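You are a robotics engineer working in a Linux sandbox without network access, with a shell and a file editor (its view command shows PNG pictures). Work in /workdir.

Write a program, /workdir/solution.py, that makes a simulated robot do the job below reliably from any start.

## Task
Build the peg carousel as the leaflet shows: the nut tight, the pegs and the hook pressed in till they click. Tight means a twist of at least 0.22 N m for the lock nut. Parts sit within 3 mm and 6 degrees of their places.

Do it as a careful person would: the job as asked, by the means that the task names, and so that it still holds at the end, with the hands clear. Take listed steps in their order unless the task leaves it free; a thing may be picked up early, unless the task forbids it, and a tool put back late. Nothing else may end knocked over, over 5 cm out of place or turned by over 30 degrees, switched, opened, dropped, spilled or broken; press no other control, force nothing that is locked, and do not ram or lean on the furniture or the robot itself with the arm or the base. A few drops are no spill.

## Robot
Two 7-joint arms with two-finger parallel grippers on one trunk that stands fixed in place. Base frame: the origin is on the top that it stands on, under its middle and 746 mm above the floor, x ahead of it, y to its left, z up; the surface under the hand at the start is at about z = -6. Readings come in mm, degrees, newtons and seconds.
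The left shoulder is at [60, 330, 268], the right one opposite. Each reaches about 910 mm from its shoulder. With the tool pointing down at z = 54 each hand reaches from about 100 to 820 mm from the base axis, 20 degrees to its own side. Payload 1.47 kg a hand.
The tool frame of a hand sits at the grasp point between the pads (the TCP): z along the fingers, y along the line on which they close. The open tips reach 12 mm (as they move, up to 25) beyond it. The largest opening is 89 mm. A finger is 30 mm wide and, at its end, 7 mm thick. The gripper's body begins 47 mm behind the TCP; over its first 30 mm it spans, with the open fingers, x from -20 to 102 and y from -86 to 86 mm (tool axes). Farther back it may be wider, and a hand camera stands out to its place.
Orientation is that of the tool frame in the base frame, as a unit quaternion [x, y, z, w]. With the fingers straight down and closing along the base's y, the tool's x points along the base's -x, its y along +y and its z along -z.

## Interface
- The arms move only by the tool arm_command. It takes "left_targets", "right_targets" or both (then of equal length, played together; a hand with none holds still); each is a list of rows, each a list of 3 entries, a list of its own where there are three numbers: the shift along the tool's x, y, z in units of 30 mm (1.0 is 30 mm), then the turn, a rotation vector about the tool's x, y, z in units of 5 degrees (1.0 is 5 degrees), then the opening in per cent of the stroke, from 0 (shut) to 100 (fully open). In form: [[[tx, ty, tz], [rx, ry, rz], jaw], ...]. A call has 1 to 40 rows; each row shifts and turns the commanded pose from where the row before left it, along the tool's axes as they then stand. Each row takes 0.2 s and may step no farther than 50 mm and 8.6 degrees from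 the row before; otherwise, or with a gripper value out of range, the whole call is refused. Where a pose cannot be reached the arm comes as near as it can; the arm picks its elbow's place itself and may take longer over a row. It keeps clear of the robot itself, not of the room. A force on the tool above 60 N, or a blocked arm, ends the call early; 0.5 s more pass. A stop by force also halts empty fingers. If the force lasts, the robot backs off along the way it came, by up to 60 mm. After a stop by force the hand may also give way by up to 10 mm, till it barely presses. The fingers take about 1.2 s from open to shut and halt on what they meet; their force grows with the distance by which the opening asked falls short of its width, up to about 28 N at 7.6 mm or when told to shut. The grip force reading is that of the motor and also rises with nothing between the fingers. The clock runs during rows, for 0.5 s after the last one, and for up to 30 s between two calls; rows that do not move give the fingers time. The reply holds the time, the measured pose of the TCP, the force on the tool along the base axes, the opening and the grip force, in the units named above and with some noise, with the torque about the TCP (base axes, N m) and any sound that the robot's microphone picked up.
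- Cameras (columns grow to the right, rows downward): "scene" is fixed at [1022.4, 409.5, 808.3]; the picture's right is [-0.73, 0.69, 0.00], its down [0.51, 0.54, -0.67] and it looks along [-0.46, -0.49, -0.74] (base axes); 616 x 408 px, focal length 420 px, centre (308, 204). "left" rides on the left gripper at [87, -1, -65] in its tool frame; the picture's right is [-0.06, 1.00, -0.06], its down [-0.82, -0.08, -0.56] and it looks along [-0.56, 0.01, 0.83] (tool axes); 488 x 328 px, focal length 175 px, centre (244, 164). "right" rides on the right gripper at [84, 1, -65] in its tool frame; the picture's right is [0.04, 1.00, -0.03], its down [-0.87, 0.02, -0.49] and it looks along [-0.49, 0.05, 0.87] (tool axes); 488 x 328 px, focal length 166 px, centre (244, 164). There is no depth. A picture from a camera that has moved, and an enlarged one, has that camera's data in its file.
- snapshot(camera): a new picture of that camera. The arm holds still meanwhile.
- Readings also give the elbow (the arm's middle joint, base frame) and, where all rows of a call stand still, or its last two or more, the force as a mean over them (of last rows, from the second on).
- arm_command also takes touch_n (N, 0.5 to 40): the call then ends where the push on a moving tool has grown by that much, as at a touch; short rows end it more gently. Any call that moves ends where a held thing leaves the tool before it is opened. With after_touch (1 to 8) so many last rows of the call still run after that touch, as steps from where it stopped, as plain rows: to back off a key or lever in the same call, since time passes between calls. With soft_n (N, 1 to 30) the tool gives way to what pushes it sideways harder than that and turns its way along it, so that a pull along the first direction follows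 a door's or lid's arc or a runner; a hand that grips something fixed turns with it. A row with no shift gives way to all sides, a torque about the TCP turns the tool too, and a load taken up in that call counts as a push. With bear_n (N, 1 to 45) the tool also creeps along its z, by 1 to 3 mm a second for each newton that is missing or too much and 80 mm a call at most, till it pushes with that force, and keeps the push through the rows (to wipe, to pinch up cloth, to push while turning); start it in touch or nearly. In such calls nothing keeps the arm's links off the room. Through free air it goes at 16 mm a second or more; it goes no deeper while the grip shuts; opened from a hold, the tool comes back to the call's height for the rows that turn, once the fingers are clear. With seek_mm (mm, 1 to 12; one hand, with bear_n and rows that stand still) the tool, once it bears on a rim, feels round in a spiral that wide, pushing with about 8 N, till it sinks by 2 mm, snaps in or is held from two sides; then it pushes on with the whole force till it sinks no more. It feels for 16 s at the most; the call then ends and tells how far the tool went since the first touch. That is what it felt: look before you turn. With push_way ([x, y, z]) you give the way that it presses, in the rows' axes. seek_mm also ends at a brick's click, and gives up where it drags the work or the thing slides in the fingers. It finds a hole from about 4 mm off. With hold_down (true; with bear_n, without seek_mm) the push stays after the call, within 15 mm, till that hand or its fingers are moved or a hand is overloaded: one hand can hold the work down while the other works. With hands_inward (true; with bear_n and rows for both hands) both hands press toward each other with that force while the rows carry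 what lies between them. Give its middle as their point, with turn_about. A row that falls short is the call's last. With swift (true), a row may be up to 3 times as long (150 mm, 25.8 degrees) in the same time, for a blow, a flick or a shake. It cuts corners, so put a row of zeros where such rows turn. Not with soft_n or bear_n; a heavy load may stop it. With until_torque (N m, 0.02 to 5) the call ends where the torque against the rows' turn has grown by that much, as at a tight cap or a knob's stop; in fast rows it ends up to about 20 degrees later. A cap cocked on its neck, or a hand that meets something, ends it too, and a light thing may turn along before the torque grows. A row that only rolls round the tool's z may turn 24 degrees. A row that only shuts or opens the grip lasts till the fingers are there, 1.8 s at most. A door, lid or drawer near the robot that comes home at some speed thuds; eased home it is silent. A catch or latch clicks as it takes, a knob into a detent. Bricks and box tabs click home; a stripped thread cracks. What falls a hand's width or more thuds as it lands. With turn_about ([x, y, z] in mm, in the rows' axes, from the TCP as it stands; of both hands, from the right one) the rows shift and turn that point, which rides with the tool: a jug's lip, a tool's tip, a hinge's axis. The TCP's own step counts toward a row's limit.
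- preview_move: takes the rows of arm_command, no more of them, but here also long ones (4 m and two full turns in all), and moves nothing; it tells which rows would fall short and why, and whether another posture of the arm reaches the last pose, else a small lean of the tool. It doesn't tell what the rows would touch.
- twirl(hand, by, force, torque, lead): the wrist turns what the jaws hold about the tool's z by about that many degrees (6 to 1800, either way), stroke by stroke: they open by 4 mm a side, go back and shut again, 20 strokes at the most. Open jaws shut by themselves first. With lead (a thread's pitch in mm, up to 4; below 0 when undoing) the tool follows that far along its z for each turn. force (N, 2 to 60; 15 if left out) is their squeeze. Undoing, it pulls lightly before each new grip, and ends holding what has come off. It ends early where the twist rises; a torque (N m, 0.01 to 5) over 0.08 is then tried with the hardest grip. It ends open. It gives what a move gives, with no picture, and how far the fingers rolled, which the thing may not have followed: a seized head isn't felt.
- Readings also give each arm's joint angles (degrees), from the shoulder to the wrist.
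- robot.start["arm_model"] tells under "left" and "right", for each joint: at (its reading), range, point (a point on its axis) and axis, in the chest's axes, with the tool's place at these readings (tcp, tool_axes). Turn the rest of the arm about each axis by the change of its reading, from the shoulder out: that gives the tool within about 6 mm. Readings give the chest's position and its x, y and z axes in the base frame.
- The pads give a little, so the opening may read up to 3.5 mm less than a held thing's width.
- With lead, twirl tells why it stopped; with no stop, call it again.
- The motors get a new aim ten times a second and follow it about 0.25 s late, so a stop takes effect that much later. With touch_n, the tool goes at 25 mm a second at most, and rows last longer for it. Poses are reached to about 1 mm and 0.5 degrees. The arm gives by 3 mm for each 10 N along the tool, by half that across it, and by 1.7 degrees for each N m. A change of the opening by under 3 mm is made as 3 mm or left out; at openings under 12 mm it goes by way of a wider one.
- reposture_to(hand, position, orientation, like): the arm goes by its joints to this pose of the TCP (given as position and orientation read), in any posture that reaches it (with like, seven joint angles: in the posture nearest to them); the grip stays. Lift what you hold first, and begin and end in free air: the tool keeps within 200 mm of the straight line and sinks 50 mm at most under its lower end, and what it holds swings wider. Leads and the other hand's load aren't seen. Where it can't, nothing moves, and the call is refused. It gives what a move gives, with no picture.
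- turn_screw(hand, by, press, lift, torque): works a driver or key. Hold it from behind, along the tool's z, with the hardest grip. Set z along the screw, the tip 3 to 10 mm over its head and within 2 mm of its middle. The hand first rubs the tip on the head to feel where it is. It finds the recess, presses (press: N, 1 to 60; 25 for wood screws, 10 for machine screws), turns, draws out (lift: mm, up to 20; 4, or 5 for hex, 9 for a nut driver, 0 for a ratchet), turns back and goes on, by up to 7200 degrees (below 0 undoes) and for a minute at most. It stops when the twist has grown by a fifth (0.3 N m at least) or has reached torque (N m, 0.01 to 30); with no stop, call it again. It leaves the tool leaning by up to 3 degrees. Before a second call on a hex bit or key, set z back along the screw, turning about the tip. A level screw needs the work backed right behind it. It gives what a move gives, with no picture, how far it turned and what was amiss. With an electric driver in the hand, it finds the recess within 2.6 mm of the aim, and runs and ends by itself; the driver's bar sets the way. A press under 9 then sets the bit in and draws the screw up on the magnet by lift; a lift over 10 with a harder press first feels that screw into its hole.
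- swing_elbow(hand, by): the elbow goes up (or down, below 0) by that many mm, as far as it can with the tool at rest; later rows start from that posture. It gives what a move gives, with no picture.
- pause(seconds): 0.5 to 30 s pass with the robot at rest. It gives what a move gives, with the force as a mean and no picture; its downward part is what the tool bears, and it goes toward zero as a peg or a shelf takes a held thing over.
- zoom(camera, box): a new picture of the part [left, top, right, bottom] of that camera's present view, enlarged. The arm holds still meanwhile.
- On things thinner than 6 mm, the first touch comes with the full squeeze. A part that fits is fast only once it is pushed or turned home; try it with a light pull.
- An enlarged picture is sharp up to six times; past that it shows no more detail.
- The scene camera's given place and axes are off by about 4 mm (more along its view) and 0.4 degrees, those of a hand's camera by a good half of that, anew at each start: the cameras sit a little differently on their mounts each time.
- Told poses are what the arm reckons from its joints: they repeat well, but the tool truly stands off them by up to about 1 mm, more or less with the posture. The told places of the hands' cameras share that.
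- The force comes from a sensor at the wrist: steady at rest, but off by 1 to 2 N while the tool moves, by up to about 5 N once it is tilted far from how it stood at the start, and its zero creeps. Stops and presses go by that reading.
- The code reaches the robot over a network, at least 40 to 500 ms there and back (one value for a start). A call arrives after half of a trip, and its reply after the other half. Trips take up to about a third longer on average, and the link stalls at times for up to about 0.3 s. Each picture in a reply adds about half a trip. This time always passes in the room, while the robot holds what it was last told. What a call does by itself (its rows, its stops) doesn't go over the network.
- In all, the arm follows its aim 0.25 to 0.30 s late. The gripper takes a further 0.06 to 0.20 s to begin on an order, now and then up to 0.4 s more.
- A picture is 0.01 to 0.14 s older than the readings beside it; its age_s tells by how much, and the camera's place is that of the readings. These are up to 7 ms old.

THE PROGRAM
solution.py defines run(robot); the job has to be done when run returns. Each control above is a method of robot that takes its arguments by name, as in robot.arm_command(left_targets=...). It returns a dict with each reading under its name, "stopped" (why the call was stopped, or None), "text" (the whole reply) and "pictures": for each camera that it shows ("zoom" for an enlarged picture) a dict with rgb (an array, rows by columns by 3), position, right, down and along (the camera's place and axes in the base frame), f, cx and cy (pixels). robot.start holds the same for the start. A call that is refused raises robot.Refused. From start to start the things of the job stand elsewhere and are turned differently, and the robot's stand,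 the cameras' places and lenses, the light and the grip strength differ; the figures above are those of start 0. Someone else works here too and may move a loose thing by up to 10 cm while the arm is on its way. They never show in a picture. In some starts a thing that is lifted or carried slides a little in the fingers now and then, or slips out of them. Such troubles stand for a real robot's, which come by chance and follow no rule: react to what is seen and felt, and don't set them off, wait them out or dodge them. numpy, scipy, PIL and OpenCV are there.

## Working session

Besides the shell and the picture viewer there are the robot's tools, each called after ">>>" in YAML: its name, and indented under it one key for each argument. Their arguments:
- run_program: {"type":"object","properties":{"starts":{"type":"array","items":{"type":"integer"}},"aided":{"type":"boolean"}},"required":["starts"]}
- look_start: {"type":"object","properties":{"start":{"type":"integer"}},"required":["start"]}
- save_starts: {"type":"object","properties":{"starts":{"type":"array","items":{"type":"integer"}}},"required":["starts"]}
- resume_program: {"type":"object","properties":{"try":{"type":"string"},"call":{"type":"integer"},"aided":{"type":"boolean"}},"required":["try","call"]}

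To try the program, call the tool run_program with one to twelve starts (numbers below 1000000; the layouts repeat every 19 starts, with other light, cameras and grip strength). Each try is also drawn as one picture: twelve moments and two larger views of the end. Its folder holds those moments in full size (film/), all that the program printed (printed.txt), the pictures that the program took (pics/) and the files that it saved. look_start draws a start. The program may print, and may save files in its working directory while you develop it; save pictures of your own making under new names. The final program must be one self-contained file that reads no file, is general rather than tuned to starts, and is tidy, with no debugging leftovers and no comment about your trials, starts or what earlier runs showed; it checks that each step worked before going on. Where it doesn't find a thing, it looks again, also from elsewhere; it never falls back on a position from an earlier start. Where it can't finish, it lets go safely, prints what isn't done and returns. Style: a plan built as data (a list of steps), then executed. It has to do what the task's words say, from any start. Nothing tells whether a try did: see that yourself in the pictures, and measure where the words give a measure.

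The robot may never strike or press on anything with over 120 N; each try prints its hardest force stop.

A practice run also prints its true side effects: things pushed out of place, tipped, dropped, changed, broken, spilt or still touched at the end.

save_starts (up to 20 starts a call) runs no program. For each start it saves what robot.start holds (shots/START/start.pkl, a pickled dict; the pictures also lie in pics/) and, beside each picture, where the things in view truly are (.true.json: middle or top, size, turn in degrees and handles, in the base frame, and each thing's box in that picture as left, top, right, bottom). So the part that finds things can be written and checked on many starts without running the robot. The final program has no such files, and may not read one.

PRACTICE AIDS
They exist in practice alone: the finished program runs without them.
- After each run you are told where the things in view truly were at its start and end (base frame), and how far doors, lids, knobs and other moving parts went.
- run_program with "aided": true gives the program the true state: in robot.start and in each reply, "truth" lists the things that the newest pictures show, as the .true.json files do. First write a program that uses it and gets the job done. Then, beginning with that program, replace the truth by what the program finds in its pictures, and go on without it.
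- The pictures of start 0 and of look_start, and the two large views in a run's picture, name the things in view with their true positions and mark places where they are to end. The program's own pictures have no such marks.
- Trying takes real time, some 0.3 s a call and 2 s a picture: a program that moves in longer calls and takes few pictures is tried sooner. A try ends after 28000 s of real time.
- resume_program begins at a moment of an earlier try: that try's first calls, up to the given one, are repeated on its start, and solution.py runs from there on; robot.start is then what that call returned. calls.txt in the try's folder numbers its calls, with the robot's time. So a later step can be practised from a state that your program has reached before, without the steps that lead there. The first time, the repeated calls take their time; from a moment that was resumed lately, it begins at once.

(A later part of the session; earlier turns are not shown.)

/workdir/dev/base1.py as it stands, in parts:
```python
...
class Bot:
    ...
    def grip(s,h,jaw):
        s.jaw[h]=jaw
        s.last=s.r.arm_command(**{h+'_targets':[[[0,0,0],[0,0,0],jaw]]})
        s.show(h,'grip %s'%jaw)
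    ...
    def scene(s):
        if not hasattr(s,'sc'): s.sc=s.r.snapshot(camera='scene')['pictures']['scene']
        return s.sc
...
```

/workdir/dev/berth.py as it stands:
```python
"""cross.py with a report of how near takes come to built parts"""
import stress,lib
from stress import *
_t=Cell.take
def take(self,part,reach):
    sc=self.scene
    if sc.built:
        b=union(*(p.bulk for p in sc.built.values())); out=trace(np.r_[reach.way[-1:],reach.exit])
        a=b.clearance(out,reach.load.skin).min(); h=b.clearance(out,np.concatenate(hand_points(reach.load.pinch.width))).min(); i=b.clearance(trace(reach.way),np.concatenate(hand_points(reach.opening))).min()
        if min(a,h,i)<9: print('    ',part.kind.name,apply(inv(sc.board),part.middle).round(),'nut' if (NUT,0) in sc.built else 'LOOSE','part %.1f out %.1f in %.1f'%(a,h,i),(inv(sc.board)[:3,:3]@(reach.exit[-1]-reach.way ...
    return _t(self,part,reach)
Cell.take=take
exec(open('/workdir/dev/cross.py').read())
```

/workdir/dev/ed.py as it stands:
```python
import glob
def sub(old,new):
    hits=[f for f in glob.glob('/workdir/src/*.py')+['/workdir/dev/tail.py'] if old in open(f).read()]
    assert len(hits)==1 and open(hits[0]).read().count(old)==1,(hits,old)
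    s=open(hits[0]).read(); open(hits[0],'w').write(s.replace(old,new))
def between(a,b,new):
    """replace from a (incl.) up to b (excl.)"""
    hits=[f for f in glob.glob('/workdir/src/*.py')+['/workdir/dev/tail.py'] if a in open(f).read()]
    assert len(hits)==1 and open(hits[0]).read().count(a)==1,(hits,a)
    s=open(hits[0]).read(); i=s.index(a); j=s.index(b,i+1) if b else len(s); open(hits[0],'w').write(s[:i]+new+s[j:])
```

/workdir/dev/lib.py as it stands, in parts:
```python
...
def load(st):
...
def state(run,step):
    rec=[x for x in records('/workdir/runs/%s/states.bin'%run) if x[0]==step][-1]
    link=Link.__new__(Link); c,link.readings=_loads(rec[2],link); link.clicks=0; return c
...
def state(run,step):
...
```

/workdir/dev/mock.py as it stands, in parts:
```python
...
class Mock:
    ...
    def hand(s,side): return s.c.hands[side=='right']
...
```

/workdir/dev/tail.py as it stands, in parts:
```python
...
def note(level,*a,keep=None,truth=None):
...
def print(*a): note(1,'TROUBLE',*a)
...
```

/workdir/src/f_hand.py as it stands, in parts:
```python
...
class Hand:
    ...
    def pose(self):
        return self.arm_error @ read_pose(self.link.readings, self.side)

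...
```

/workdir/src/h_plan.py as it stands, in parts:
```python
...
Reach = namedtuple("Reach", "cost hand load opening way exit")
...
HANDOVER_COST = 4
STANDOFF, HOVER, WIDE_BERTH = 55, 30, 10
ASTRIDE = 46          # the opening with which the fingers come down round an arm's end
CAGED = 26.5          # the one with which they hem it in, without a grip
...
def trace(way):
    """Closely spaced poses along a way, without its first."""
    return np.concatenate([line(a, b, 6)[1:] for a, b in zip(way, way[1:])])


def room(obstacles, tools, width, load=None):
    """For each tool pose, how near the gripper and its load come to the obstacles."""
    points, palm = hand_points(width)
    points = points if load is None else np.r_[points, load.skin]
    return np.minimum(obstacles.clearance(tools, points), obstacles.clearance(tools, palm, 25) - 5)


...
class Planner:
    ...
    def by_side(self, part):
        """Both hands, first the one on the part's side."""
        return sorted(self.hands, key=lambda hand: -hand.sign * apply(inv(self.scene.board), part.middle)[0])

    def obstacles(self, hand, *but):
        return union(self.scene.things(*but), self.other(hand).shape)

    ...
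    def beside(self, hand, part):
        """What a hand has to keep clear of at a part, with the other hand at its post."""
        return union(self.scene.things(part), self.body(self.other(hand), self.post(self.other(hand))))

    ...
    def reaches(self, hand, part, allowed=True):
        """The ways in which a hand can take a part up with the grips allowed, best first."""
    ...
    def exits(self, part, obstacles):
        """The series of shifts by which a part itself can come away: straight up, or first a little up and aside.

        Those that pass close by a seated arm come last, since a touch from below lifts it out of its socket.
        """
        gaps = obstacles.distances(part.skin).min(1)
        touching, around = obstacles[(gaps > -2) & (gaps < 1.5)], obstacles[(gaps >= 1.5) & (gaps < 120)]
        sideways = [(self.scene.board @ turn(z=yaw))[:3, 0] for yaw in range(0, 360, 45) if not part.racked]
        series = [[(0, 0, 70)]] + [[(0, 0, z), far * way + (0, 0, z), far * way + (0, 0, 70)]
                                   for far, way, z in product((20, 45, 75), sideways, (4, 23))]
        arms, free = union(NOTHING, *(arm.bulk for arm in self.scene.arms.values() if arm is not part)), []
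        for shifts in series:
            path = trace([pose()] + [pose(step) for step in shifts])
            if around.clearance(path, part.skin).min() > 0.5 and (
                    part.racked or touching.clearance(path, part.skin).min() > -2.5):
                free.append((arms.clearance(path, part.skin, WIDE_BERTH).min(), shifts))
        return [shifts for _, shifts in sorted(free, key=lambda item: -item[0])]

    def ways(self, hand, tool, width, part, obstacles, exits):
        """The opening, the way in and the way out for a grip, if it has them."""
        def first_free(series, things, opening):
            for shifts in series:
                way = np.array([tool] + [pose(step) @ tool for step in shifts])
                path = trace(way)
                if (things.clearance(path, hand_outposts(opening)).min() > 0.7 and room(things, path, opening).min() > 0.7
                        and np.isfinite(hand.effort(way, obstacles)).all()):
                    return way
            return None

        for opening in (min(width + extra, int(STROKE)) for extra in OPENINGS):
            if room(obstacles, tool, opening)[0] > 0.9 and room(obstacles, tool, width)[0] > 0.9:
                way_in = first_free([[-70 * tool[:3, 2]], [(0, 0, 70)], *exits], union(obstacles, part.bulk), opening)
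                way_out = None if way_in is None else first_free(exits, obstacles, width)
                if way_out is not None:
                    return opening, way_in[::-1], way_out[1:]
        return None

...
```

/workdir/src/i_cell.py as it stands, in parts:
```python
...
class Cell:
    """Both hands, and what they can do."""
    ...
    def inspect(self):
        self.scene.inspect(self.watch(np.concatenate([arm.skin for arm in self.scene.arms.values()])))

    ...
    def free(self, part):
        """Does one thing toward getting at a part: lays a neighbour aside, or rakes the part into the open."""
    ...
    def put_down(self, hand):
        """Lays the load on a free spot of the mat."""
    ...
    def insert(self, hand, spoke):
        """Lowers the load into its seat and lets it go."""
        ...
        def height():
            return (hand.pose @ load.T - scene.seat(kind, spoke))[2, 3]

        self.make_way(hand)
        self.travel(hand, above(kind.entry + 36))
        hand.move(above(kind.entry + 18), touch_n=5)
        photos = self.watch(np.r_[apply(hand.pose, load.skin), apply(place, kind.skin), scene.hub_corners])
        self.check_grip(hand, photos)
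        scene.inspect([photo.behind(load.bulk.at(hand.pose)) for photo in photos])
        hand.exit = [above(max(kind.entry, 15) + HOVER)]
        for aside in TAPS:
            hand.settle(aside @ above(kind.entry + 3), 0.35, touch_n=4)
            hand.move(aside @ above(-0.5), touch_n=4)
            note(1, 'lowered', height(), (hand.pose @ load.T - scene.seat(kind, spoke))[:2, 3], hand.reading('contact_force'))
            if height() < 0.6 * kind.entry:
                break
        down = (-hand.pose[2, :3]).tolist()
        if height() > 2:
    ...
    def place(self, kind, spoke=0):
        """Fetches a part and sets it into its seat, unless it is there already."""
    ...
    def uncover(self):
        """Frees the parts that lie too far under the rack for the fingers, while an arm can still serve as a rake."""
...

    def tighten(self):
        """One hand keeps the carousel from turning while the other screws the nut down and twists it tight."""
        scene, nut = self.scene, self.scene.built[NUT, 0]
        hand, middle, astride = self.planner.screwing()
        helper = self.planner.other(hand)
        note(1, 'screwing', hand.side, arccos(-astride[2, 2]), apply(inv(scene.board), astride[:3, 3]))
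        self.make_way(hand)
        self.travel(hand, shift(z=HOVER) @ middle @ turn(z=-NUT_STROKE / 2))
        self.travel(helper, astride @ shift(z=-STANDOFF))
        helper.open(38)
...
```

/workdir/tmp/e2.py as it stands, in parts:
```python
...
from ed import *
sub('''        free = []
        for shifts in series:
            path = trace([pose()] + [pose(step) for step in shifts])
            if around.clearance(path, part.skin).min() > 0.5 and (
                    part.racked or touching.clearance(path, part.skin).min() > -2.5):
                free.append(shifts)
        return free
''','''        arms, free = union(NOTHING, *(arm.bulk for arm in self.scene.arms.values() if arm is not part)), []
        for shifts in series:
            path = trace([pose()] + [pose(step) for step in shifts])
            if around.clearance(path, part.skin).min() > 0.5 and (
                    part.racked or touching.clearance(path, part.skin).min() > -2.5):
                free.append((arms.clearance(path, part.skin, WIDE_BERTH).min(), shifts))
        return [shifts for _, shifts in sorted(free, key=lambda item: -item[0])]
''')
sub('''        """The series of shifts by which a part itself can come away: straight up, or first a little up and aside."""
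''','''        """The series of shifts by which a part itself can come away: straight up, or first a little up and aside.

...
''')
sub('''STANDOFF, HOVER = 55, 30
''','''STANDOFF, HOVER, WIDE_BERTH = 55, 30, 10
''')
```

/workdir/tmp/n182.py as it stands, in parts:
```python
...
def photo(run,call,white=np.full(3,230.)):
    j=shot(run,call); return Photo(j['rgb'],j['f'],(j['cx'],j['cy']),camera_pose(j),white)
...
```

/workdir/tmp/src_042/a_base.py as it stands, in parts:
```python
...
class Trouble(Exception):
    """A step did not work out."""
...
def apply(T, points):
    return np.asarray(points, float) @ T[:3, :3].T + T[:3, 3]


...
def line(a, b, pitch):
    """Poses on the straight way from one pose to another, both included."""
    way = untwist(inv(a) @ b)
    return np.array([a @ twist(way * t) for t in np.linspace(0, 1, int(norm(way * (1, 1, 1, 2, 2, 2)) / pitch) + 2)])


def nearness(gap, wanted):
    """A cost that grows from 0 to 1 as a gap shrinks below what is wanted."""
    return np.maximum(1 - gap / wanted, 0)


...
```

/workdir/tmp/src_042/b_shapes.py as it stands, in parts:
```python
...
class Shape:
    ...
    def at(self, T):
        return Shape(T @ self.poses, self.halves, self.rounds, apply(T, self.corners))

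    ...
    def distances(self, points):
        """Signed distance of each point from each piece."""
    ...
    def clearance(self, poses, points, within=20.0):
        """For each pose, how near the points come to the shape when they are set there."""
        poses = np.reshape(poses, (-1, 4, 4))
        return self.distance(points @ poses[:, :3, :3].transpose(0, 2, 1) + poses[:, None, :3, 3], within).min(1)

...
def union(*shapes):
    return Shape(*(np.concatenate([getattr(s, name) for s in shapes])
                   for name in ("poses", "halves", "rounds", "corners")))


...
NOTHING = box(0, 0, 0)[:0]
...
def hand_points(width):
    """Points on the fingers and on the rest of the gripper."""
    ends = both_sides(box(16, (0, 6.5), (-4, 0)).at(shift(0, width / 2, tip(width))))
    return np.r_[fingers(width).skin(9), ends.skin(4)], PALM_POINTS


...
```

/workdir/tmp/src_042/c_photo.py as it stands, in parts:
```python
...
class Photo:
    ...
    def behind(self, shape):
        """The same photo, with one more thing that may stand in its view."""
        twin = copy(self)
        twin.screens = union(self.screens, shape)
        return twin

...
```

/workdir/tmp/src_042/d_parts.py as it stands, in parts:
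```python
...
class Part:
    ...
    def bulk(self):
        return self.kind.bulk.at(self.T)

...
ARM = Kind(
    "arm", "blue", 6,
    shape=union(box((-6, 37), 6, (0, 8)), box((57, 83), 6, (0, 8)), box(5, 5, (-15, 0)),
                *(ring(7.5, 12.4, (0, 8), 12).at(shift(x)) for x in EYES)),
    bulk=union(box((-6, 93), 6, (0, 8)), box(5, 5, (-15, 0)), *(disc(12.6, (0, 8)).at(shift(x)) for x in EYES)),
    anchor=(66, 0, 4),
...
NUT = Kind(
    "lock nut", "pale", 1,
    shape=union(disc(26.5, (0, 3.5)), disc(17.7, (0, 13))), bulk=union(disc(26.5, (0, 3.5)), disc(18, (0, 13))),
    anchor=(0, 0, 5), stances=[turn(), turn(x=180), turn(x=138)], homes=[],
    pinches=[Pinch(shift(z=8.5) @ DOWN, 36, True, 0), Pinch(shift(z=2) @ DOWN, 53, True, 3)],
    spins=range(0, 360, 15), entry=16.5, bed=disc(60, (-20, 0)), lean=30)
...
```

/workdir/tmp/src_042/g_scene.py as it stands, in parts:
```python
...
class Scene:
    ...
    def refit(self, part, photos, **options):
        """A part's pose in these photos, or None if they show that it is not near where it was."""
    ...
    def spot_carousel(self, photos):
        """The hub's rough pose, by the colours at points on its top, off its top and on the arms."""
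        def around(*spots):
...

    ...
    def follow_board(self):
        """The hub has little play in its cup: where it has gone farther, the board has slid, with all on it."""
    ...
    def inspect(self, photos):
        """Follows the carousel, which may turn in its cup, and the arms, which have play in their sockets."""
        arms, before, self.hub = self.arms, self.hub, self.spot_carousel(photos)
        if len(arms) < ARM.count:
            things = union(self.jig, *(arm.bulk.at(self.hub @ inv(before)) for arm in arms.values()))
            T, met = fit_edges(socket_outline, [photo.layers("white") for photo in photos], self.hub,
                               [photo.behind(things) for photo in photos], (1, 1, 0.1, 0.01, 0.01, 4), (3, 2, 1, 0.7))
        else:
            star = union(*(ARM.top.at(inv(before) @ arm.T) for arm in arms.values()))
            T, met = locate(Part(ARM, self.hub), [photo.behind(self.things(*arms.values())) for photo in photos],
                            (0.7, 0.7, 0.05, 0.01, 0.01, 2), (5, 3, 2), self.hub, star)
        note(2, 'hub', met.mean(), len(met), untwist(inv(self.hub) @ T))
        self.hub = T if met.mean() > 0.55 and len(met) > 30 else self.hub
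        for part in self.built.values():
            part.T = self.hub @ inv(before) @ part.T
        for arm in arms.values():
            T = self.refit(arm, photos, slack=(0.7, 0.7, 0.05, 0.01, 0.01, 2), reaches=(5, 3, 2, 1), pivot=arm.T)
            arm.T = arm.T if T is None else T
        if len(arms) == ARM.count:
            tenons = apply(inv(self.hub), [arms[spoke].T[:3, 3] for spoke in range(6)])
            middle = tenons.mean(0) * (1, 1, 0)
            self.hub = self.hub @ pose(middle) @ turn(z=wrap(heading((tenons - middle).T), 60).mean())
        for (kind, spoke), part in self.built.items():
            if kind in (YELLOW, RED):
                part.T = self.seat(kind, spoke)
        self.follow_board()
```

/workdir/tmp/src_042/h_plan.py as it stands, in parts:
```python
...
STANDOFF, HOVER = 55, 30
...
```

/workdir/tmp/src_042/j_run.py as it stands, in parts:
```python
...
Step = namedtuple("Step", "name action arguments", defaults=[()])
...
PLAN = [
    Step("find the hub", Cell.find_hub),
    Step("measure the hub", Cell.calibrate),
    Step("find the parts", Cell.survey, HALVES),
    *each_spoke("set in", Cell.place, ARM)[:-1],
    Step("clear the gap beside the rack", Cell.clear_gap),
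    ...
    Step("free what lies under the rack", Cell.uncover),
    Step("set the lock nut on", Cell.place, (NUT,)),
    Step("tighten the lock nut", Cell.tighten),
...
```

```bash
cd /workdir && export OMP_NUM_THREADS=1 OPENBLAS_NUM_THREADS=1 && cat > tmp/b11.py <<'EOF'
import sys; sys.path.insert(0,'/workdir/dev')
from stress import *
c=state('036_start30',11); Mock(c); sc=c.scene; P=c.planner; B=sc.board
nut=[p for p in sc.loose if p.kind is NUT][0]; print(apply(inv(B),nut.middle))
arms=union(*(a.bulk for a in sc.arms.values()))
for h in P.by_side(nut):
  for r in islice(P.reaches(h,nut),8):
    w=np.r_[r.way[-1:],r.exit]; pts=np.concatenate(hand_points(r.load.pinch.width))
    print(h.side,round(r.cost,2),r.load.pinch.width,(inv(B)@w[0])[:3,2].round(2),(inv(B)[:3,:3]@(w[-2]-w[0])[:3,3]).round(),'hand',[arms.clearance(line(a,b,3),pts).min().round(1) for a,b in zip(w,w[1:])],'part',[arms.clearance(line(a,b,3),r.load.skin).min().round(1) for a,b in zip(w,w[1:])])
print([np.round(inv(B)[:3,:3]@s[-2]).tolist() for s in P.exits(nut,P.beside(c.hands[0],nut)) if len(s)>1])
EOF
python tmp/b11.py; cat tmp/be.out
```

```text
[109.96  99.71 -52.64]
left 0.4 36 [-0. -0. -1.] [0. 0. 0.] hand [np.float64(16.5)] part [np.float64(14.8)]
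left 0.4 36 [-0. -0. -1.] [0. 0. 0.] hand [np.float64(15.7)] part [np.float64(14.7)]
left 0.4 36 [-0. -0. -1.] [0. 0. 0.] hand [np.float64(14.8)] part [np.float64(14.7)]
left 0.4 36 [-0. -0. -1.] [0. 0. 0.] hand [np.float64(13.1)] part [np.float64(14.8)]
left 0.4 36 [-0. -0. -1.] [0. 0. 0.] hand [np.float64(11.6)] part [np.float64(14.7)]
left 0.4 36 [-0. -0. -1.] [0. 0. 0.] hand [np.float64(9.8)] part [np.float64(14.7)]
left 0.4 36 [-0. -0. -1.] [0. 0. 0.] hand [np.float64(3.6)] part [np.float64(14.8)]
left 0.59 36 [-0. -0. -1.] [0. 0. 0.] hand [np.float64(6.6)] part [np.float64(14.7)]
right 0.37 36 [-0. -0. -1.] [0. 0. 0.] hand [np.float64(11.6)] part [np.float64(14.7)]
right 0.37 36 [-0. -0. -1.] [0. 0. 0.] hand [np.float64(9.8)] part [np.float64(14.7)]
right 0.37 36 [-0. -0. -1.] [0. 0. 0.] hand [np.float64(3.6)] part [np.float64(14.8)]
right 0.37 36 [-0. -0. -1.] [0. 0. 0.] hand [np.float64(18.1)] part [np.float64(14.8)]
right 0.4 36 [-0. -0. -1.] [0. 0. 0.] hand [np.float64(14.8)] part [np.float64(14.7)]
right 0.41 36 [-0. -0. -1.] [0. 0. 0.] hand [np.float64(20.0)] part [np.float64(14.7)]
right 0.47 36 [-0. -0. -1.] [0. 0. 0.] hand [np.float64(20.0)] part [np.float64(14.8)]
right 0.54 36 [-0. -0. -1.] [0. 0. 0.] hand [np.float64(20.0)] part [np.float64(14.7)]
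[[20.0, -0.0, 4.0], [20.0, -0.0, 23.0], [14.0, 14.0, 4.0], [14.0, 14.0, 23.0], [0.0, 20.0, 4.0], [0.0, 20.0, 23.0], [-0.0, -20.0, 4.0], [-0.0, -20.0, 23.0], [14.0, -14.0, 4.0], [14.0, -14.0, 23.0], [32.0, 32.0, 4.0], [32.0, 32.0, 23.0], [0.0, 45.0, 4.0], [0.0, 45.0, 23.0], [32.0, -32.0, 4.0], [32.0, -32.0, 23.0], [53.0, 53.0, 4.0], [53.0, 53.0, 23.0], [-53.0, 53.0, 4.0], [-53.0, 53.0, 23.0], [-14.0, -14.0, 4.0], [-14.0, -14.0, 23.0], [-14.0, 14.0, 4.0], [-14.0, 14.0, 23.0]]
     arm [-110.  -80.  -51.] LOOSE part 11.6 out 5.2 in 4.7 [ 0.  0. 70.]
     arm [-150.  -40.  -51.] LOOSE part 20.0 out 7.3 in 1.6 [ 0.  0. 70.]
     arm [-130.  100.  -51.] LOOSE part 20.0 out 14.0 in 7.4 [ 0.  0. 70.]
     lock nut [147.  11. -51.] LOOSE part 20.0 out 0.8 in 11.3 [ -0. -75.  70.]
1011 106 66s free what lies under rack: yellow had to be raked out first
     arm [-150.  -41.  -47.] LOOSE part 20.0 out 7.8 in 2.5 [ 0.  0. 70.]
1000 133 40s 
     arm [-137.  -14.  -54.] LOOSE part 17.4 out 3.7 in 1.2 [-20.   0.  70.]
     red peg [110. 100. -49.] nut part 20.0 out 4.4 in 4.4 [ 0.  0. 70.]
1001 134 86s yellow 6: a red lay in way of yellow
     lock nut [  48. -117.  -53.] LOOSE part 20.0 out 3.0 in 7.9 [-32. -32.  70.]
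     red peg [130. -80. -48.] nut part 20.0 out 8.6 in 1.2 [ 0.  0. 70.]
1002 135 64s red 6: a hook lay in way of red
     arm [-186.  -40.  -45.] LOOSE part 20.0 out 10.1 in 3.4 [ 0.  0. 70.]
     red peg [152.  22. -51.] nut part 14.6 out 4.1 in 6.3 [ -0. -20.  70.]
     red peg [-130.  100.  -49.] nut part 20.0 out 8.5 in 4.4 [ 0.  0. 70.]
1003 136 62s red 6: a hook lay in way of red
     yellow peg [-130.  100.  -49.] nut part 20.0 out 9.9 in 4.6 [ 0.  0. 70.]
     red peg [-130.  100.  -49.] nut part 20.0 out 5.9 in 1.8 [ 0.  0. 70.]
1004 137 56s 
     lock nut [ 108. -109.  -54.] LOOSE part 10.8 out 7.7 in 5.8 [ 0.  0. 70.]
```

```bash
cd /workdir && export OMP_NUM_THREADS=1 OPENBLAS_NUM_THREADS=1 && pkill -f dev/berth.py; cat > tmp/e3.py <<'EOF'
import sys; sys.path.insert(0,'/workdir/dev')
from ed import *
between('''        """The series of shifts by which a part itself can come away''','''        gaps = obstacles.distances(part.skin)''','''        """The series of shifts by which a part itself can come away: straight up, or first a little up and aside."""
''')
between('''        arms, free = union(NOTHING''','''        def first_free''','''        free = []
        for shifts in series:
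            path = trace([pose()] + [pose(step) for step in shifts])
            if around.clearance(path, part.skin).min() > 0.5 and (
                    part.racked or touching.clearance(path, part.skin).min() > -2.5):
                free.append(shifts)
        return free

    def ways(self, hand, tool, width, part, obstacles, exits):
        """The opening, the way in and the way out for a grip, if it has them."""
        arms = union(NOTHING, *(arm.bulk for arm in self.scene.arms.values() if arm is not part))

        def risk(shifts):   # a touch from below would lift a seated arm out of its socket
            path = trace([pose()] + [pose(step) for step in shifts])
            return nearness(arms.clearance(path, part.skin).min(), 9) + nearness(room(arms, path @ tool, width).min(), 4)

''')
sub('''first_free(exits, obstacles, width)''','''first_free(sorted(exits, key=risk), obstacles, width)''')
sub('''STANDOFF, HOVER, WIDE_BERTH = 55, 30, 10
''','''STANDOFF, HOVER = 55, 30
''')
EOF
python tmp/e3.py
(nohup python dev/berth.py '[1011]+list(range(1000,1011))+list(range(1012,1019))' > tmp/be.out 2>&1 &); sleep 100; cat tmp/be.out; cat tmp/n182.py; grep -n "" runs/042_start182/calls.txt | sed -n 1,3p | cut -c1-200
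```

```text
     arm [-110.  -80.  -51.] LOOSE part 11.6 out 5.2 in 4.7 [ 0.  0. 70.]
     arm [-150.  -40.  -51.] LOOSE part 20.0 out 7.3 in 1.6 [ 0.  0. 70.]
     arm [-130.  100.  -51.] LOOSE part 20.0 out 14.0 in 7.4 [ 0.  0. 70.]
     lock nut [147.  11. -51.] LOOSE part 20.0 out 0.8 in 11.3 [ -0. -75.  70.]
1011 106 70s free what lies under rack: yellow had to be raked out first
     arm [-150.  -41.  -47.] LOOSE part 20.0 out 7.8 in 2.5 [ 0.  0. 70.]
import sys; sys.path.insert(0,'/workdir/dev')
import lib,json,re
from lib import *
def shot(run,call,white=None):
    d='/workdir/runs/'+run
    calls=[int(l.split()[0]) for l in open(d+'/calls.txt') if 'zoom' in l]
    f=sorted(glob.glob(d+'/pics/*_zoom.png'),key=lambda f:int(re.findall(r'(\d+)_zoom',f)[0]))[calls.index(call)]
    j=json.load(open(f[:-3]+'json')); return dict(j,rgb=np.array(Image.open(f).convert('RGB')))
def photo(run,call,white=np.full(3,230.)):
    j=shot(run,call); return Photo(j['rgb'],j['f'],(j['cx'],j['cy']),camera_pose(j),white)
if __name__=='__main__':
    R='042_start182'
    q,B=spot_hub(photo(R,1),np.array([550,0,66]),380,2,range(60,120,10)); print(q,B[:3,3],heading(B[:,0]))
    calls=[int(l.split()[0]) for l in open('/workdir/runs/'+R+'/calls.txt') if 'zoom' in l]
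    Ts=[measure_hub(photo(R,c),B[:3,3]) for c in calls[1:11]]
    for T,w,q in Ts: print(T[:3,3],heading(T[:,0]),w,round(q,2))
    def ray(c,u,v,z):
        p=photo(R,c); d=p.T[:3,:3]@np.r_[(np.array([u,v])*488/400-p.centre)/p.f,1]; return p.T[:3,3]+d*(z-p.T[2,3])/d[2]
    B=pose(np.median([T[:3,3] for T,_,_ in Ts],0))@turn(z=76.3)
    z=B[2,3]
    print('nut',apply(inv(B),ray(305,203,152,z-47)),apply(inv(B),ray(307,206,173,z-47)))
    print('eye',apply(inv(B),ray(305,323,178,z+8)),apply(inv(B),ray(310,163,168,z+8)))
1:1 0.2 s zoom
2:2 5.8 s reposture_to
3:3 11.1 s reposture_to
```

```bash
cd /workdir && export OMP_NUM_THREADS=1 OPENBLAS_NUM_THREADS=1 && pkill -f dev/berth.py; sed -i "s/nut=\[p for p in sc.loose if p.kind is NUT\]\[0\];/nut=[p for p in sc.loose if p.kind is NUT][0]; nut.T=B@shift(*map(float,sys.argv[1:3]),-60);/; s/islice(P.reaches(h,nut),8)/islice(P.reaches(h,nut),14)/; s/\.min()\.round(1)/.min().round(1).item()/g; /^print(\[np.round/d" tmp/b11.py && time python tmp/b11.py 147 11
```

```text
[147.   11.  -53.5]
left 0.32 36 [ 0. -0. -1.] [-0. 45.  4.] hand [6.0, 4.1, 10.2] part [20.0, 20.0, 20.0]
left 0.52 36 [ 0.  0. -1.] [-0. 45.  4.] hand [8.9, 5.4, 12.9] part [20.0, 20.0, 20.0]
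left 0.53 36 [ 0. -0. -1.] [-0. 45.  4.] hand [8.9, 8.1, 12.9] part [20.0, 20.0, 20.0]
left 0.72 36 [ 0.  0. -1.] [-0. 45.  4.] hand [6.8, 1.5, 11.0] part [20.0, 20.0, 20.0]
left 0.81 36 [ 0. -0. -1.] [-0. 45.  4.] hand [6.0, 4.1, 10.2] part [20.0, 20.0, 20.0]
left 0.91 36 [ 0.  0. -1.] [-0. 45.  4.] hand [8.9, 9.2, 13.6] part [20.0, 20.0, 20.0]
left 1.01 36 [ 0. -0. -1.] [-0. 45.  4.] hand [9.4, 8.1, 13.0] part [20.0, 20.0, 20.0]
left 1.08 36 [ 0.  0. -1.] [-0. 45.  4.] hand [8.9, 5.4, 14.7] part [20.0, 20.0, 20.0]
left 1.28 36 [ 0.  0. -1.] [-0. 45.  4.] hand [6.8, 1.5, 11.0] part [20.0, 20.0, 20.0]
left 2.18 36 [ 0.  0. -1.] [-0. 45.  4.] hand [2.0, 2.0, 14.0] part [20.0, 20.0, 20.0]
left 2.32 36 [ 0. -0. -1.] [-0. 45.  4.] hand [6.0, 4.1, 10.2] part [20.0, 20.0, 20.0]
left 2.33 36 [-0.26  0.   -0.97] [ 0. 75.  4.] hand [4.4, 3.1, 19.8] part [20.0, 20.0, 20.0]
left 2.53 36 [ 0. -0. -1.] [-0. 45.  4.] hand [8.9, 8.1, 12.9] part [20.0, 20.0, 20.0]
left 2.81 36 [ 0. -0. -1.] [-0. 45.  4.] hand [6.0, 4.1, 10.2] part [20.0, 20.0, 20.0]
right 0.49 36 [ 0. -0. -1.] [-0. 45.  4.] hand [6.0, 4.1, 10.2] part [20.0, 20.0, 20.0]
right 0.52 36 [ 0. -0. -1.] [-0. 45.  4.] hand [6.0, 4.1, 10.2] part [20.0, 20.0, 20.0]
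right 0.57 36 [ 0.  0. -1.] [-0. 45.  4.] hand [8.9, 5.4, 12.9] part [20.0, 20.0, 20.0]
right 0.69 36 [ 0. -0. -1.] [-0. 45.  4.] hand [9.4, 8.1, 13.0] part [20.0, 20.0, 20.0]
right 0.73 36 [ 0. -0. -1.] [-0. 45.  4.] hand [8.9, 8.1, 12.9] part [20.0, 20.0, 20.0]
right 0.76 36 [ 0.  0. -1.] [-0. 45.  4.] hand [8.9, 5.4, 14.7] part [20.0, 20.0, 20.0]
right 0.77 36 [ 0.  0. -1.] [-0. 45.  4.] hand [6.8, 1.5, 11.0] part [20.0, 20.0, 20.0]
right 0.95 36 [ 0.  0. -1.] [-0. 45.  4.] hand [8.9, 9.2, 13.6] part [20.0, 20.0, 20.0]
right 0.96 36 [ 0.  0. -1.] [-0. 45.  4.] hand [6.8, 1.5, 11.0] part [20.0, 20.0, 20.0]
right 2.2 36 [ 0.  0. -1.] [-0. 45.  4.] hand [2.0, 2.0, 14.0] part [20.0, 20.0, 20.0]
right 2.49 36 [ 0.  0. -1.] [-0. 45.  4.] hand [2.0, 2.0, 17.9] part [20.0, 20.0, 20.0]
right 2.49 36 [ 0. -0. -1.] [-0. 45.  4.] hand [6.0, 4.1, 10.2] part [20.0, 20.0, 20.0]
right 2.52 36 [ 0. -0. -1.] [-0. 45.  4.] hand [6.0, 4.1, 10.2] part [20.0, 20.0, 20.0]
right 2.69 36 [ 0. -0. -1.] [-0. 45.  4.] hand [9.4, 8.1, 13.0] part [20.0, 20.0, 20.0]
real	0m6.764s
user	0m6.673s
sys	0m0.059s
```

```bash
cd /workdir && export OMP_NUM_THREADS=1 OPENBLAS_NUM_THREADS=1 && cat > tmp/e4.py <<'EOF'
import sys; sys.path.insert(0,'/workdir/dev')
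from ed import *
between('''        exits = self.exits(part, obstacles)
''','''    def exits(self''','''        exits, waiting = self.exits(part, obstacles), []
        for k in sorted(free[np.isfinite(costs[free])], key=costs.__getitem__)[:60]:
            while waiting and waiting[0].cost <= costs[k]:
                yield waiting.pop(0)
            load = Part(kind, inv(table.tools[grip[k]]), kind.pinches[table.pinches[grip[k]]])
            found = self.ways(hand, tools[k], load.pinch.width, part, obstacles, exits)
            if found:
                waiting.append(Reach(costs[k] + 3 * found[0], hand, load, *found[1:]))
                waiting.sort(key=lambda reach: reach.cost)
        yield from waiting

''')
between('''        """The opening, the way in and the way out for a grip''','''        def first_free''','''        """For a grip that has them: the risk of lifting a seated arm, the opening, the way in and the way out."""
        arms = union(NOTHING, *(arm.bulk for arm in self.scene.arms.values() if arm is not part))

        def risk(moves):
            path = trace([pose(), *moves])
            return nearness(arms.clearance(path, part.skin).min(), 9) + nearness(room(arms, path @ tool, width).min(), 4)

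''')
between('''                way_out = None if way_in is None''','''        return None

    def pick''','''                if way_in is not None:
                    way_out = first_free(sorted(exits, key=lambda shifts: risk(map(pose, shifts))), obstacles, width)
                    if way_out is not None:
                        return risk(way_out[1:] @ inv(tool)), opening, way_in[::-1], way_out[1:]
''')
EOF
python tmp/e4.py; grep -n "def ways" -A32 src/h_plan.py
(nohup python dev/berth.py '[1011]+list(range(1000,1011))+list(range(1012,1019))' > tmp/be.out 2>&1 &); sleep 100; cat tmp/be.out
```

```text
245:    def ways(self, hand, tool, width, part, obstacles, exits):
246-        """For a grip that has them: the risk of lifting a seated arm, the opening, the way in and the way out."""
247-        arms = union(NOTHING, *(arm.bulk for arm in self.scene.arms.values() if arm is not part))
248-
249-        def risk(moves):
250-            path = trace([pose(), *moves])
251-            return nearness(arms.clearance(path, part.skin).min(), 9) + nearness(room(arms, path @ tool, width).min(), 4)
252-
253-        def first_free(series, things, opening):
254-            for shifts in series:
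255-                way = np.array([tool] + [pose(step) @ tool for step in shifts])
256-                path = trace(way)
257-                if (things.clearance(path, hand_outposts(opening)).min() > 0.7 and room(things, path, opening).min() > 0.7
258-                        and np.isfinite(hand.effort(way, obstacles)).all()):
259-                    return way
260-            return None
261-
262-        for opening in (min(width + extra, int(STROKE)) for extra in OPENINGS):
263-            if room(obstacles, tool, opening)[0] > 0.9 and room(obstacles, tool, width)[0] > 0.9:
264-                way_in = first_free([[-70 * tool[:3, 2]], [(0, 0, 70)], *exits], union(obstacles, part.bulk), opening)
265-                if way_in is not None:
266-                    way_out = first_free(sorted(exits, key=lambda shifts: risk(map(pose, shifts))), obstacles, width)
267-                    if way_out is not None:
268-                        return risk(way_out[1:] @ inv(tool)), opening, way_in[::-1], way_out[1:]
269-        return None
270-
271-    def pick(self, part, seat=None):
272-        """The best reach for a part: to seat it with the same hand, else with the other, else to lay it elsewhere."""
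273-        table, fallback = grips(part.kind), None
274-        for hand in self.by_side(part):
275-            best = next(self.reaches(hand, part), None)
276-            fallback = fallback or best
277-            if best and seat is None:
     arm [-110.  -80.  -51.] LOOSE part 11.6 out 5.2 in 4.7 [ 0.  0. 70.]
     arm [-150.  -40.  -51.] LOOSE part 20.0 out 7.3 in 1.6 [ 0.  0. 70.]
     arm [-130.  100.  -51.] LOOSE part 20.0 out 14.0 in 7.4 [ 0.  0. 70.]
     lock nut [147.  11. -51.] LOOSE part 20.0 out 4.7 in 11.5 [ -0. -75.  70.]
1011 106 73s free what lies under rack: yellow had to be raked out first
     arm [-150.  -41.  -47.] LOOSE part 20.0 out 7.8 in 2.5 [ 0.  0. 70.]
```

```bash
cd /workdir; cat tmp/be.out | cut -c1-160; for f in runs/036_start2*/log.txt runs/041*/log.txt; do awk '/STEP 11 /{p=1} /STEP 12 /{p=0} p' $f | grep -m6 "refit arm" | awk '{printf "%s/%s ",$5,$6} END{print ""}'; done
```

```text
     arm [-110.  -80.  -51.] LOOSE part 11.6 out 5.2 in 4.7 [ 0.  0. 70.]
     arm [-150.  -40.  -51.] LOOSE part 20.0 out 7.3 in 1.6 [ 0.  0. 70.]
     arm [-130.  100.  -51.] LOOSE part 20.0 out 14.0 in 7.4 [ 0.  0. 70.]
     lock nut [147.  11. -51.] LOOSE part 20.0 out 4.7 in 11.5 [ -0. -75.  70.]
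1011 106 73s free what lies under rack: yellow had to be raked out first
     arm [-150.  -41.  -47.] LOOSE part 20.0 out 7.8 in 2.5 [ 0.  0. 70.]
1000 133 44s 
     red peg [110. 100. -49.] nut part 20.0 out 4.4 in 4.4 [ 0.  0. 70.]
1001 134 90s yellow 6: a red lay in way of yellow
     lock nut [  48. -117.  -53.] LOOSE part 20.0 out 6.3 in 9.8 [-32. -32.  70.]
     red peg [-110.  100.  -49.] nut part 9.3 out 7.6 in 9.5 [ 0. 20. 70.]
     red peg [130. -80. -48.] nut part 20.0 out 8.6 in 1.2 [ 0.  0. 70.]
1002 135 69s red 6: a hook lay in way of red
0.96/309 0.96/281 0.93/205 0.94/194 0.95/376 0.97/256 
0.98/247 0.96/191 0.96/268 0.97/219 0.95/218 0.97/261 
0.97/296 0.97/226 0.95/256 0.97/214 0.96/233 0.98/329 
0.97/275 0.87/335 0.94/210 0.94/228 0.96/283 0.94/196 
0.97/228 0.92/257 0.95/297 0.95/349 0.95/245 0.95/272 
0.96/217 0.95/346 0.95/375 0.92/287 0.97/300 0.93/118 
0.96/233 0.93/193 0.96/219 0.97/196 0.93/164 0.98/245 
0.96/274 0.83/342 0.93/207 0.93/230 0.95/284 0.91/200 
0.98/214 0.95/185 0.96/284 0.95/308 0.97/227 0.97/207 
```

```bash
cd /workdir && cat > tmp/e5.py <<'EOF'
import sys; sys.path.insert(0,'/workdir/dev')
from ed import *
sub('''        """Follows the carousel, which may turn in its cup, and the arms, which have play in their sockets."""
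        arms, before, self.hub = self.arms, self.hub, self.spot_carousel(photos)
''','''        """Follows the carousel, which may turn in its cup, and its arms; returns the spokes of those that are gone."""
        arms, gone, before, self.hub = self.arms, [], self.hub, self.spot_carousel(photos)
''')
sub('''        for arm in arms.values():
            T = self.refit(arm, photos, slack=(0.7, 0.7, 0.05, 0.01, 0.01, 2), reaches=(5, 3, 2, 1), pivot=arm.T)
            arm.T = arm.T if T is None else T
''','''        for spoke, arm in arms.items():
            T = self.refit(arm, photos, slack=(0.7, 0.7, 0.05, 0.01, 0.01, 2), reaches=(5, 3, 2, 1), pivot=arm.T)
            if T is None:
                gone.append(spoke)
            else:
                arm.T = T
''')
sub('''        self.follow_board()
''','''        self.follow_board()
        return gone
''')
sub('''        scene.inspect([photo.behind(load.bulk.at(hand.pose)) for photo in photos])
''','''        gone = scene.inspect([photo.behind(load.bulk.at(hand.pose)) for photo in photos])
        if gone and kind is NUT:
            del scene.built[ARM, gone[0]]
            raise Trouble("an arm has left its socket")
''')
sub('''    def tighten(self):
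''','''    def set_nut(self):
        """Sets the nut on; before that, any arm that has left its socket goes in again."""
        for spoke in range(ARM.count):
            self.place(ARM, spoke)
        self.place(NUT)

    def tighten(self):
''')
sub('''Step("set the lock nut on", Cell.place, (NUT,)),''','''Step("set the lock nut on", Cell.set_nut),''')
EOF
python tmp/e5.py; ls dev/x_*; cat dev/x_gap.py; cat dev/build.py; grep -n "step.arguments" dev/*.py | cut -c1-200
```

```text
dev/x_crack.py
dev/x_drag.py
dev/x_gap.py
dev/x_undo.py
dev/x_undo2.py

def _gap(self):
    scene = self.scene; arm = Part(ARM, scene.seat(*LAST_ARM))
    for part in list(scene.loose):
        if part.kind is not ARM and not part.racked and arm.bulk.distance(part.skin, 80).min() < 60:
            note(0, 'GAP', part.kind.name, apply(inv(scene.board), part.middle)); self.put_down(self.fetch(part, None))
            note(0, 'to', apply(inv(scene.board), scene.loose[-1].middle))
PLAN[8] = Step('gap', _gap)
"""build.py [final] [stop=N] [resume=RUN:STEP] [extra=FILE]"""
import sys,glob,re,pickle,base64
A=dict(a.split('=') if '=' in a else (a,1) for a in sys.argv[1:])
s=''.join(open(f).read() for f in sorted(glob.glob('/workdir/src/*.py')))
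def records(f):
    with open(f,'rb') as h:
        while True:
            try: yield pickle.load(h)
            except EOFError: return
if 'final' in A: s=re.sub(r'\n *note\(.*','',s)
else:
    res=None
    if 'resume' in A:
        r,k=A['resume'].split(':'); rec=[x for x in records(glob.glob('/workdir/runs/%s/states.bin'%r)[0]) if x[0]==int(k)][-1]
        res=base64.b64encode(pickle.dumps(rec)); print('resume',r,'call',rec[1])
    s+='\nSTRICT=%s'%A.get('strict',0)+'\nSTOP=%s\nRESUME=%r\n'%(A.get('stop',999),res)+open('/workdir/dev/tail.py').read()
    if 'extra' in A: s+=open(A['extra']).read()
compile(s,'solution.py','exec'); open('/workdir/solution.py','w').write(s); print(len(s.splitlines()),'lines')
dev/cross.py:33:            s.scene.loose.remove(part); s.scene.built[step.arguments[0],(step.arguments+(0,))[1]]=Part(part.kind,seat,racked=True); raise Done
dev/cross.py:49:                kind=step.arguments[0] if step.arguments else None
dev/expo.py:28:        if step.arguments[:1]==(HOOK,) and not any(p.kind is HOOK for p in c.scene.loose): break
dev/fuzz.py:66:                kind=step.arguments[0] if step.arguments else None
dev/mock.py:56:            kind=step.arguments[0] if step.arguments else None; c0=lib._loads(b,c.link)[0]
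```

```bash
cd /workdir && cat > dev/x_knock.py <<'EOF'

def _knock(self):
    self.uncover()
    scene = self.scene
    if _S.get('knocked'): return
    arm = scene.built.pop((ARM, 3)); scene.loose.append(arm); T = arm.T
    try: self.put_down(self.take(arm, self.planner.pick(arm)))
    finally: _S['knocked'] = 1
    note(0, 'KNOCKED to', apply(inv(scene.board), scene.loose.pop().middle))
    arm.T = T; scene.built[ARM, 3] = arm
PLAN[10] = Step('knock', _knock)
EOF
python dev/build.py stop=13 extra=dev/x_knock.py
```

```text
2416 lines
```

>>> run_program:
  starts: [182,184,106,135]
  aided: true

```text
start 182: the program ran to its end; ended at 1714 s after 850 calls; force stops 0; side effects: none; picture: runs/044_start182/film.png
truly, at the start (base frame, mm): carousel arm middle [537.0, -374.0, 26.0], turned 57.0 degrees; carousel arm middle [522.0, -518.0, 4.0], turned -10.0 degrees; carousel arm middle [481.0, -362.0, 26.0], turned 76.0 degrees; carousel arm middle [635.0, -208.0, 10.0], turned 42.0 degrees; carousel arm middle [383.0, -421.0, 26.0], turned 77.0 degrees; carousel arm middle [337.0, -354.0, 25.0], turned 59.0 degrees; hanging peg middle [419.0, 94.0, 14.0], turned -144.0 degrees; hanging peg middle [562.0, 134.0, 50.0], turned 172.0 degrees; hanging peg middle [496.0, 51.0, 50.0], turned 161.0 degrees; hanging peg middle [507.0, 97.0, 50.0], turned -123.0 degrees; hanging peg middle [451.0, 61.0, 50.0], turned 165.0 degrees; hanging peg middle [692.0, 105.0, 19.0], turned -13.0 degrees; hanging peg middle [473.0, 154.0, 50.0], turned 28.0 degrees; hanging peg middle [607.0, 124.0, 50.0], turned -125.0 degrees; hanging peg middle [518.0, 144.0, 50.0], turned 100.0 degrees; hanging peg middle [541.0, 40.0, 50.0], turned 11.0 degrees
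truly, at the end (base frame, mm): carousel arm middle [495.0, -229.0, 68.0], turned -100.0 degrees; carousel arm middle [579.0, -137.0, 68.0], turned 18.0 degrees; carousel arm middle [455.0, -109.0, 68.0], turned 139.0 degrees; carousel arm middle [554.0, -80.0, 83.0], turned 60.0 degrees; carousel arm middle [563.0, -207.0, 68.0], turned -41.0 degrees; carousel arm middle [440.0, -180.0, 68.0], turned -161.0 degrees; hanging peg middle [427.0, 127.0, 14.0], turned -147.0 degrees; hanging peg middle [563.0, 134.0, 50.0], turned 172.0 degrees; hanging peg middle [496.0, 50.0, 50.0], turned 161.0 degrees; hanging peg middle [507.0, 97.0, 50.0], turned -123.0 degrees; hanging peg middle [452.0, 61.0, 50.0], turned 165.0 degrees; hanging peg middle [693.0, 105.0, 19.0], turned -13.0 degrees; hanging peg middle [473.0, 154.0, 50.0], turned 28.0 degrees; hanging peg middle [607.0, 124.0, 50.0], turned -125.0 degrees; hanging peg middle [518.0, 144.0, 50.0], turned 100.0 degrees; hanging peg middle [541.0, 40.0, 50.0], turned 11.0 degrees
KNOCKED to [-109.7 99.2 -48.9]
end 2836 s 850 calls

start 184: the program ran to its end; ended at 788 s after 455 calls; force stops 0; side effects: none; picture: runs/044_start184/film.png
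truly, at the start (base frame, mm): carousel arm middle [686.0, -195.0, 5.0], turned 120.0 degrees; carousel arm middle [576.0, -151.0, 20.0], turned 101.0 degrees; carousel arm middle [524.0, -141.0, 20.0], turned 106.0 degrees; carousel arm middle [622.0, -6.0, 4.0], turned 125.0 degrees; carousel arm middle [491.0, -244.0, 17.0], turned 89.0 degrees; carousel arm middle [411.0, -183.0, 20.0], turned 101.0 degrees; hanging peg middle [481.0, 396.0, 14.0], turned 34.0 degrees; hanging peg middle [463.0, 281.0, 45.0], turned -20.0 degrees; hanging peg middle [310.0, 350.0, 45.0], turned 161.0 degrees; hanging peg middle [539.0, 291.0, 14.0], turned -155.0 degrees; hanging peg middle [445.0, 376.0, 45.0], turned 114.0 degrees; hanging peg middle [409.0, 320.0, 45.0], turned -46.0 degrees; hanging peg middle [328.0, 255.0, 45.0], turned 168.0 degrees; hanging peg middle [373.0, 264.0, 45.0], turned 163.0 degrees; hanging peg middle [493.0, 310.0, 14.0], turned -179.0 degrees; hanging peg middle [400.0, 367.0, 45.0], turned 102.0 degrees
truly, at the end (base frame, mm): carousel arm middle [460.0, 151.0, 62.0], turned 98.0 degrees; carousel arm middle [527.0, 122.0, 62.0], turned 37.0 degrees; carousel arm middle [535.0, 50.0, 62.0], turned -23.0 degrees; carousel arm middle [410.0, 36.0, 62.0], turned -143.0 degrees; carousel arm middle [478.0, 7.0, 62.0], turned -82.0 degrees; carousel arm middle [402.0, 108.0, 62.0], turned 157.0 degrees; hanging peg middle [481.0, 396.0, 14.0], turned 34.0 degrees; hanging peg middle [463.0, 281.0, 45.0], turned -20.0 degrees; hanging peg middle [310.0, 350.0, 45.0], turned 161.0 degrees; hanging peg middle [539.0, 291.0, 14.0], turned -155.0 degrees; hanging peg middle [445.0, 376.0, 45.0], turned 114.0 degrees; hanging peg middle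 [409.0, 320.0, 45.0], turned -46.0 degrees; hanging peg middle [328.0, 255.0, 45.0], turned 168.0 degrees; hanging peg middle [373.0, 264.0, 45.0], turned 163.0 degrees; hanging peg middle [494.0, 310.0, 14.0], turned -179.0 degrees; hanging peg middle [400.0, 367.0, 45.0], turned 102.0 degrees
KNOCKED to [-109.2 99.8 -48.9]
end 1394 s 455 calls

start 106: the program ran to its end; ended at 1164 s after 649 calls; force stops 0; side effects: none; picture: runs/044_start106/film.png
truly, at the start (base frame, mm): carousel arm middle [537.0, -374.0, 26.0], turned 57.0 degrees; carousel arm middle [516.0, -523.0, 4.0], turned -19.0 degrees; carousel arm middle [481.0, -362.0, 26.0], turned 76.0 degrees; carousel arm middle [635.0, -208.0, 10.0], turned 42.0 degrees; carousel arm middle [383.0, -421.0, 26.0], turned 77.0 degrees; carousel arm middle [337.0, -354.0, 25.0], turned 59.0 degrees; hanging peg middle [419.0, 94.0, 13.0], turned -152.0 degrees; hanging peg middle [562.0, 134.0, 50.0], turned 172.0 degrees; hanging peg middle [496.0, 51.0, 50.0], turned 161.0 degrees; hanging peg middle [507.0, 97.0, 50.0], turned -123.0 degrees; hanging peg middle [451.0, 61.0, 50.0], turned 165.0 degrees; hanging peg middle [692.0, 105.0, 19.0], turned -13.0 degrees; hanging peg middle [473.0, 154.0, 50.0], turned 28.0 degrees; hanging peg middle [607.0, 124.0, 50.0], turned -125.0 degrees; hanging peg middle [518.0, 144.0, 50.0], turned 100.0 degrees; hanging peg middle [541.0, 40.0, 50.0], turned 11.0 degrees
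truly, at the end (base frame, mm): carousel arm middle [560.0, -210.0, 68.0], turned -45.0 degrees; carousel arm middle [529.0, -87.0, 68.0], turned 75.0 degrees; carousel arm middle [490.0, -227.0, 68.0], turned -104.0 degrees; carousel arm middle [459.0, -105.0, 68.0], turned 135.0 degrees; carousel arm middle [580.0, -140.0, 68.0], turned 15.0 degrees; carousel arm middle [439.0, -175.0, 68.0], turned -165.0 degrees; hanging peg middle [432.0, 115.0, 15.0], turned -145.0 degrees; hanging peg middle [563.0, 134.0, 50.0], turned 172.0 degrees; hanging peg middle [496.0, 51.0, 50.0], turned 161.0 degrees; hanging peg middle [507.0, 97.0, 50.0], turned -123.0 degrees; hanging peg middle [451.0, 61.0, 50.0], turned 165.0 degrees; hanging peg middle [693.0, 105.0, 19.0], turned -13.0 degrees; hanging peg middle [473.0, 154.0, 50.0], turned 28.0 degrees; hanging peg middle [607.0, 124.0, 50.0], turned -125.0 degrees; hanging peg middle [518.0, 144.0, 50.0], turned 100.0 degrees; hanging peg middle [541.0, 40.0, 50.0], turned 11.0 degrees
KNOCKED to [-109.7 100.2 -49.5]
end 2019 s 649 calls

start 135: the program ran to its end; ended at 2854 s after 1569 calls; force stops 0; side effects: none; picture: runs/044_start135/film.png
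truly, at the start (base frame, mm): carousel arm middle [563.0, -134.0, 25.0], turned -98.0 degrees; carousel arm middle [516.0, -100.0, 25.0], turned 77.0 degrees; carousel arm middle [475.0, -91.0, 25.0], turned 77.0 degrees; carousel arm middle [457.0, 9.0, 16.0], turned -20.0 degrees; carousel arm middle [393.0, -72.0, 25.0], turned 77.0 degrees; carousel arm middle [352.0, -63.0, 25.0], turned 77.0 degrees; hanging peg middle [552.0, 398.0, 50.0], turned 172.0 degrees; hanging peg middle [518.0, 455.0, 50.0], turned -153.0 degrees; hanging peg middle [452.0, 372.0, 50.0], turned 109.0 degrees; hanging peg middle [542.0, 351.0, 50.0], turned -13.0 degrees; hanging peg middle [608.0, 435.0, 50.0], turned 1.0 degrees; hanging peg middle [644.0, 336.0, 19.0], turned -134.0 degrees; hanging peg middle [449.0, 493.0, 18.0], turned 77.0 degrees; hanging peg middle [587.0, 341.0, 50.0], turned -106.0 degrees; hanging peg middle [635.0, 406.0, 19.0], turned -151.0 degrees; hanging peg middle [593.0, 308.0, 19.0], turned 163.0 degrees
truly, at the end (base frame, mm): carousel arm middle [383.0, 49.0, 14.0], turned 167.0 degrees; carousel arm middle [577.0, 181.0, 67.0], turned 21.0 degrees; carousel arm middle [441.0, 130.0, 67.0], turned -161.0 degrees; carousel arm middle [565.0, 108.0, 67.0], turned -41.0 degrees; carousel arm middle [452.0, 200.0, 67.0], turned 142.0 degrees; carousel arm middle [519.0, 227.0, 67.0], turned 82.0 degrees; hanging peg middle [553.0, 398.0, 50.0], turned 172.0 degrees; hanging peg middle [518.0, 455.0, 50.0], turned -153.0 degrees; hanging peg middle [452.0, 372.0, 50.0], turned 109.0 degrees; hanging peg middle [542.0, 351.0, 50.0], turned -13.0 degrees; hanging peg middle [608.0, 435.0, 50.0], turned 1.0 degrees; hanging peg middle [644.0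, 336.0, 19.0], turned -134.0 degrees; hanging peg middle [450.0, 493.0, 18.0], turned 77.0 degrees; hanging peg middle [587.0, 341.0, 50.0], turned -106.0 degrees; hanging peg middle [635.0, 406.0, 19.0], turned -151.0 degrees; hanging peg middle [593.0, 308.0, 19.0], turned 163.0 degrees
KNOCKED to [-129.2 99.4 -48.3]
FAILED 11
end 3616 s 1569 calls
```

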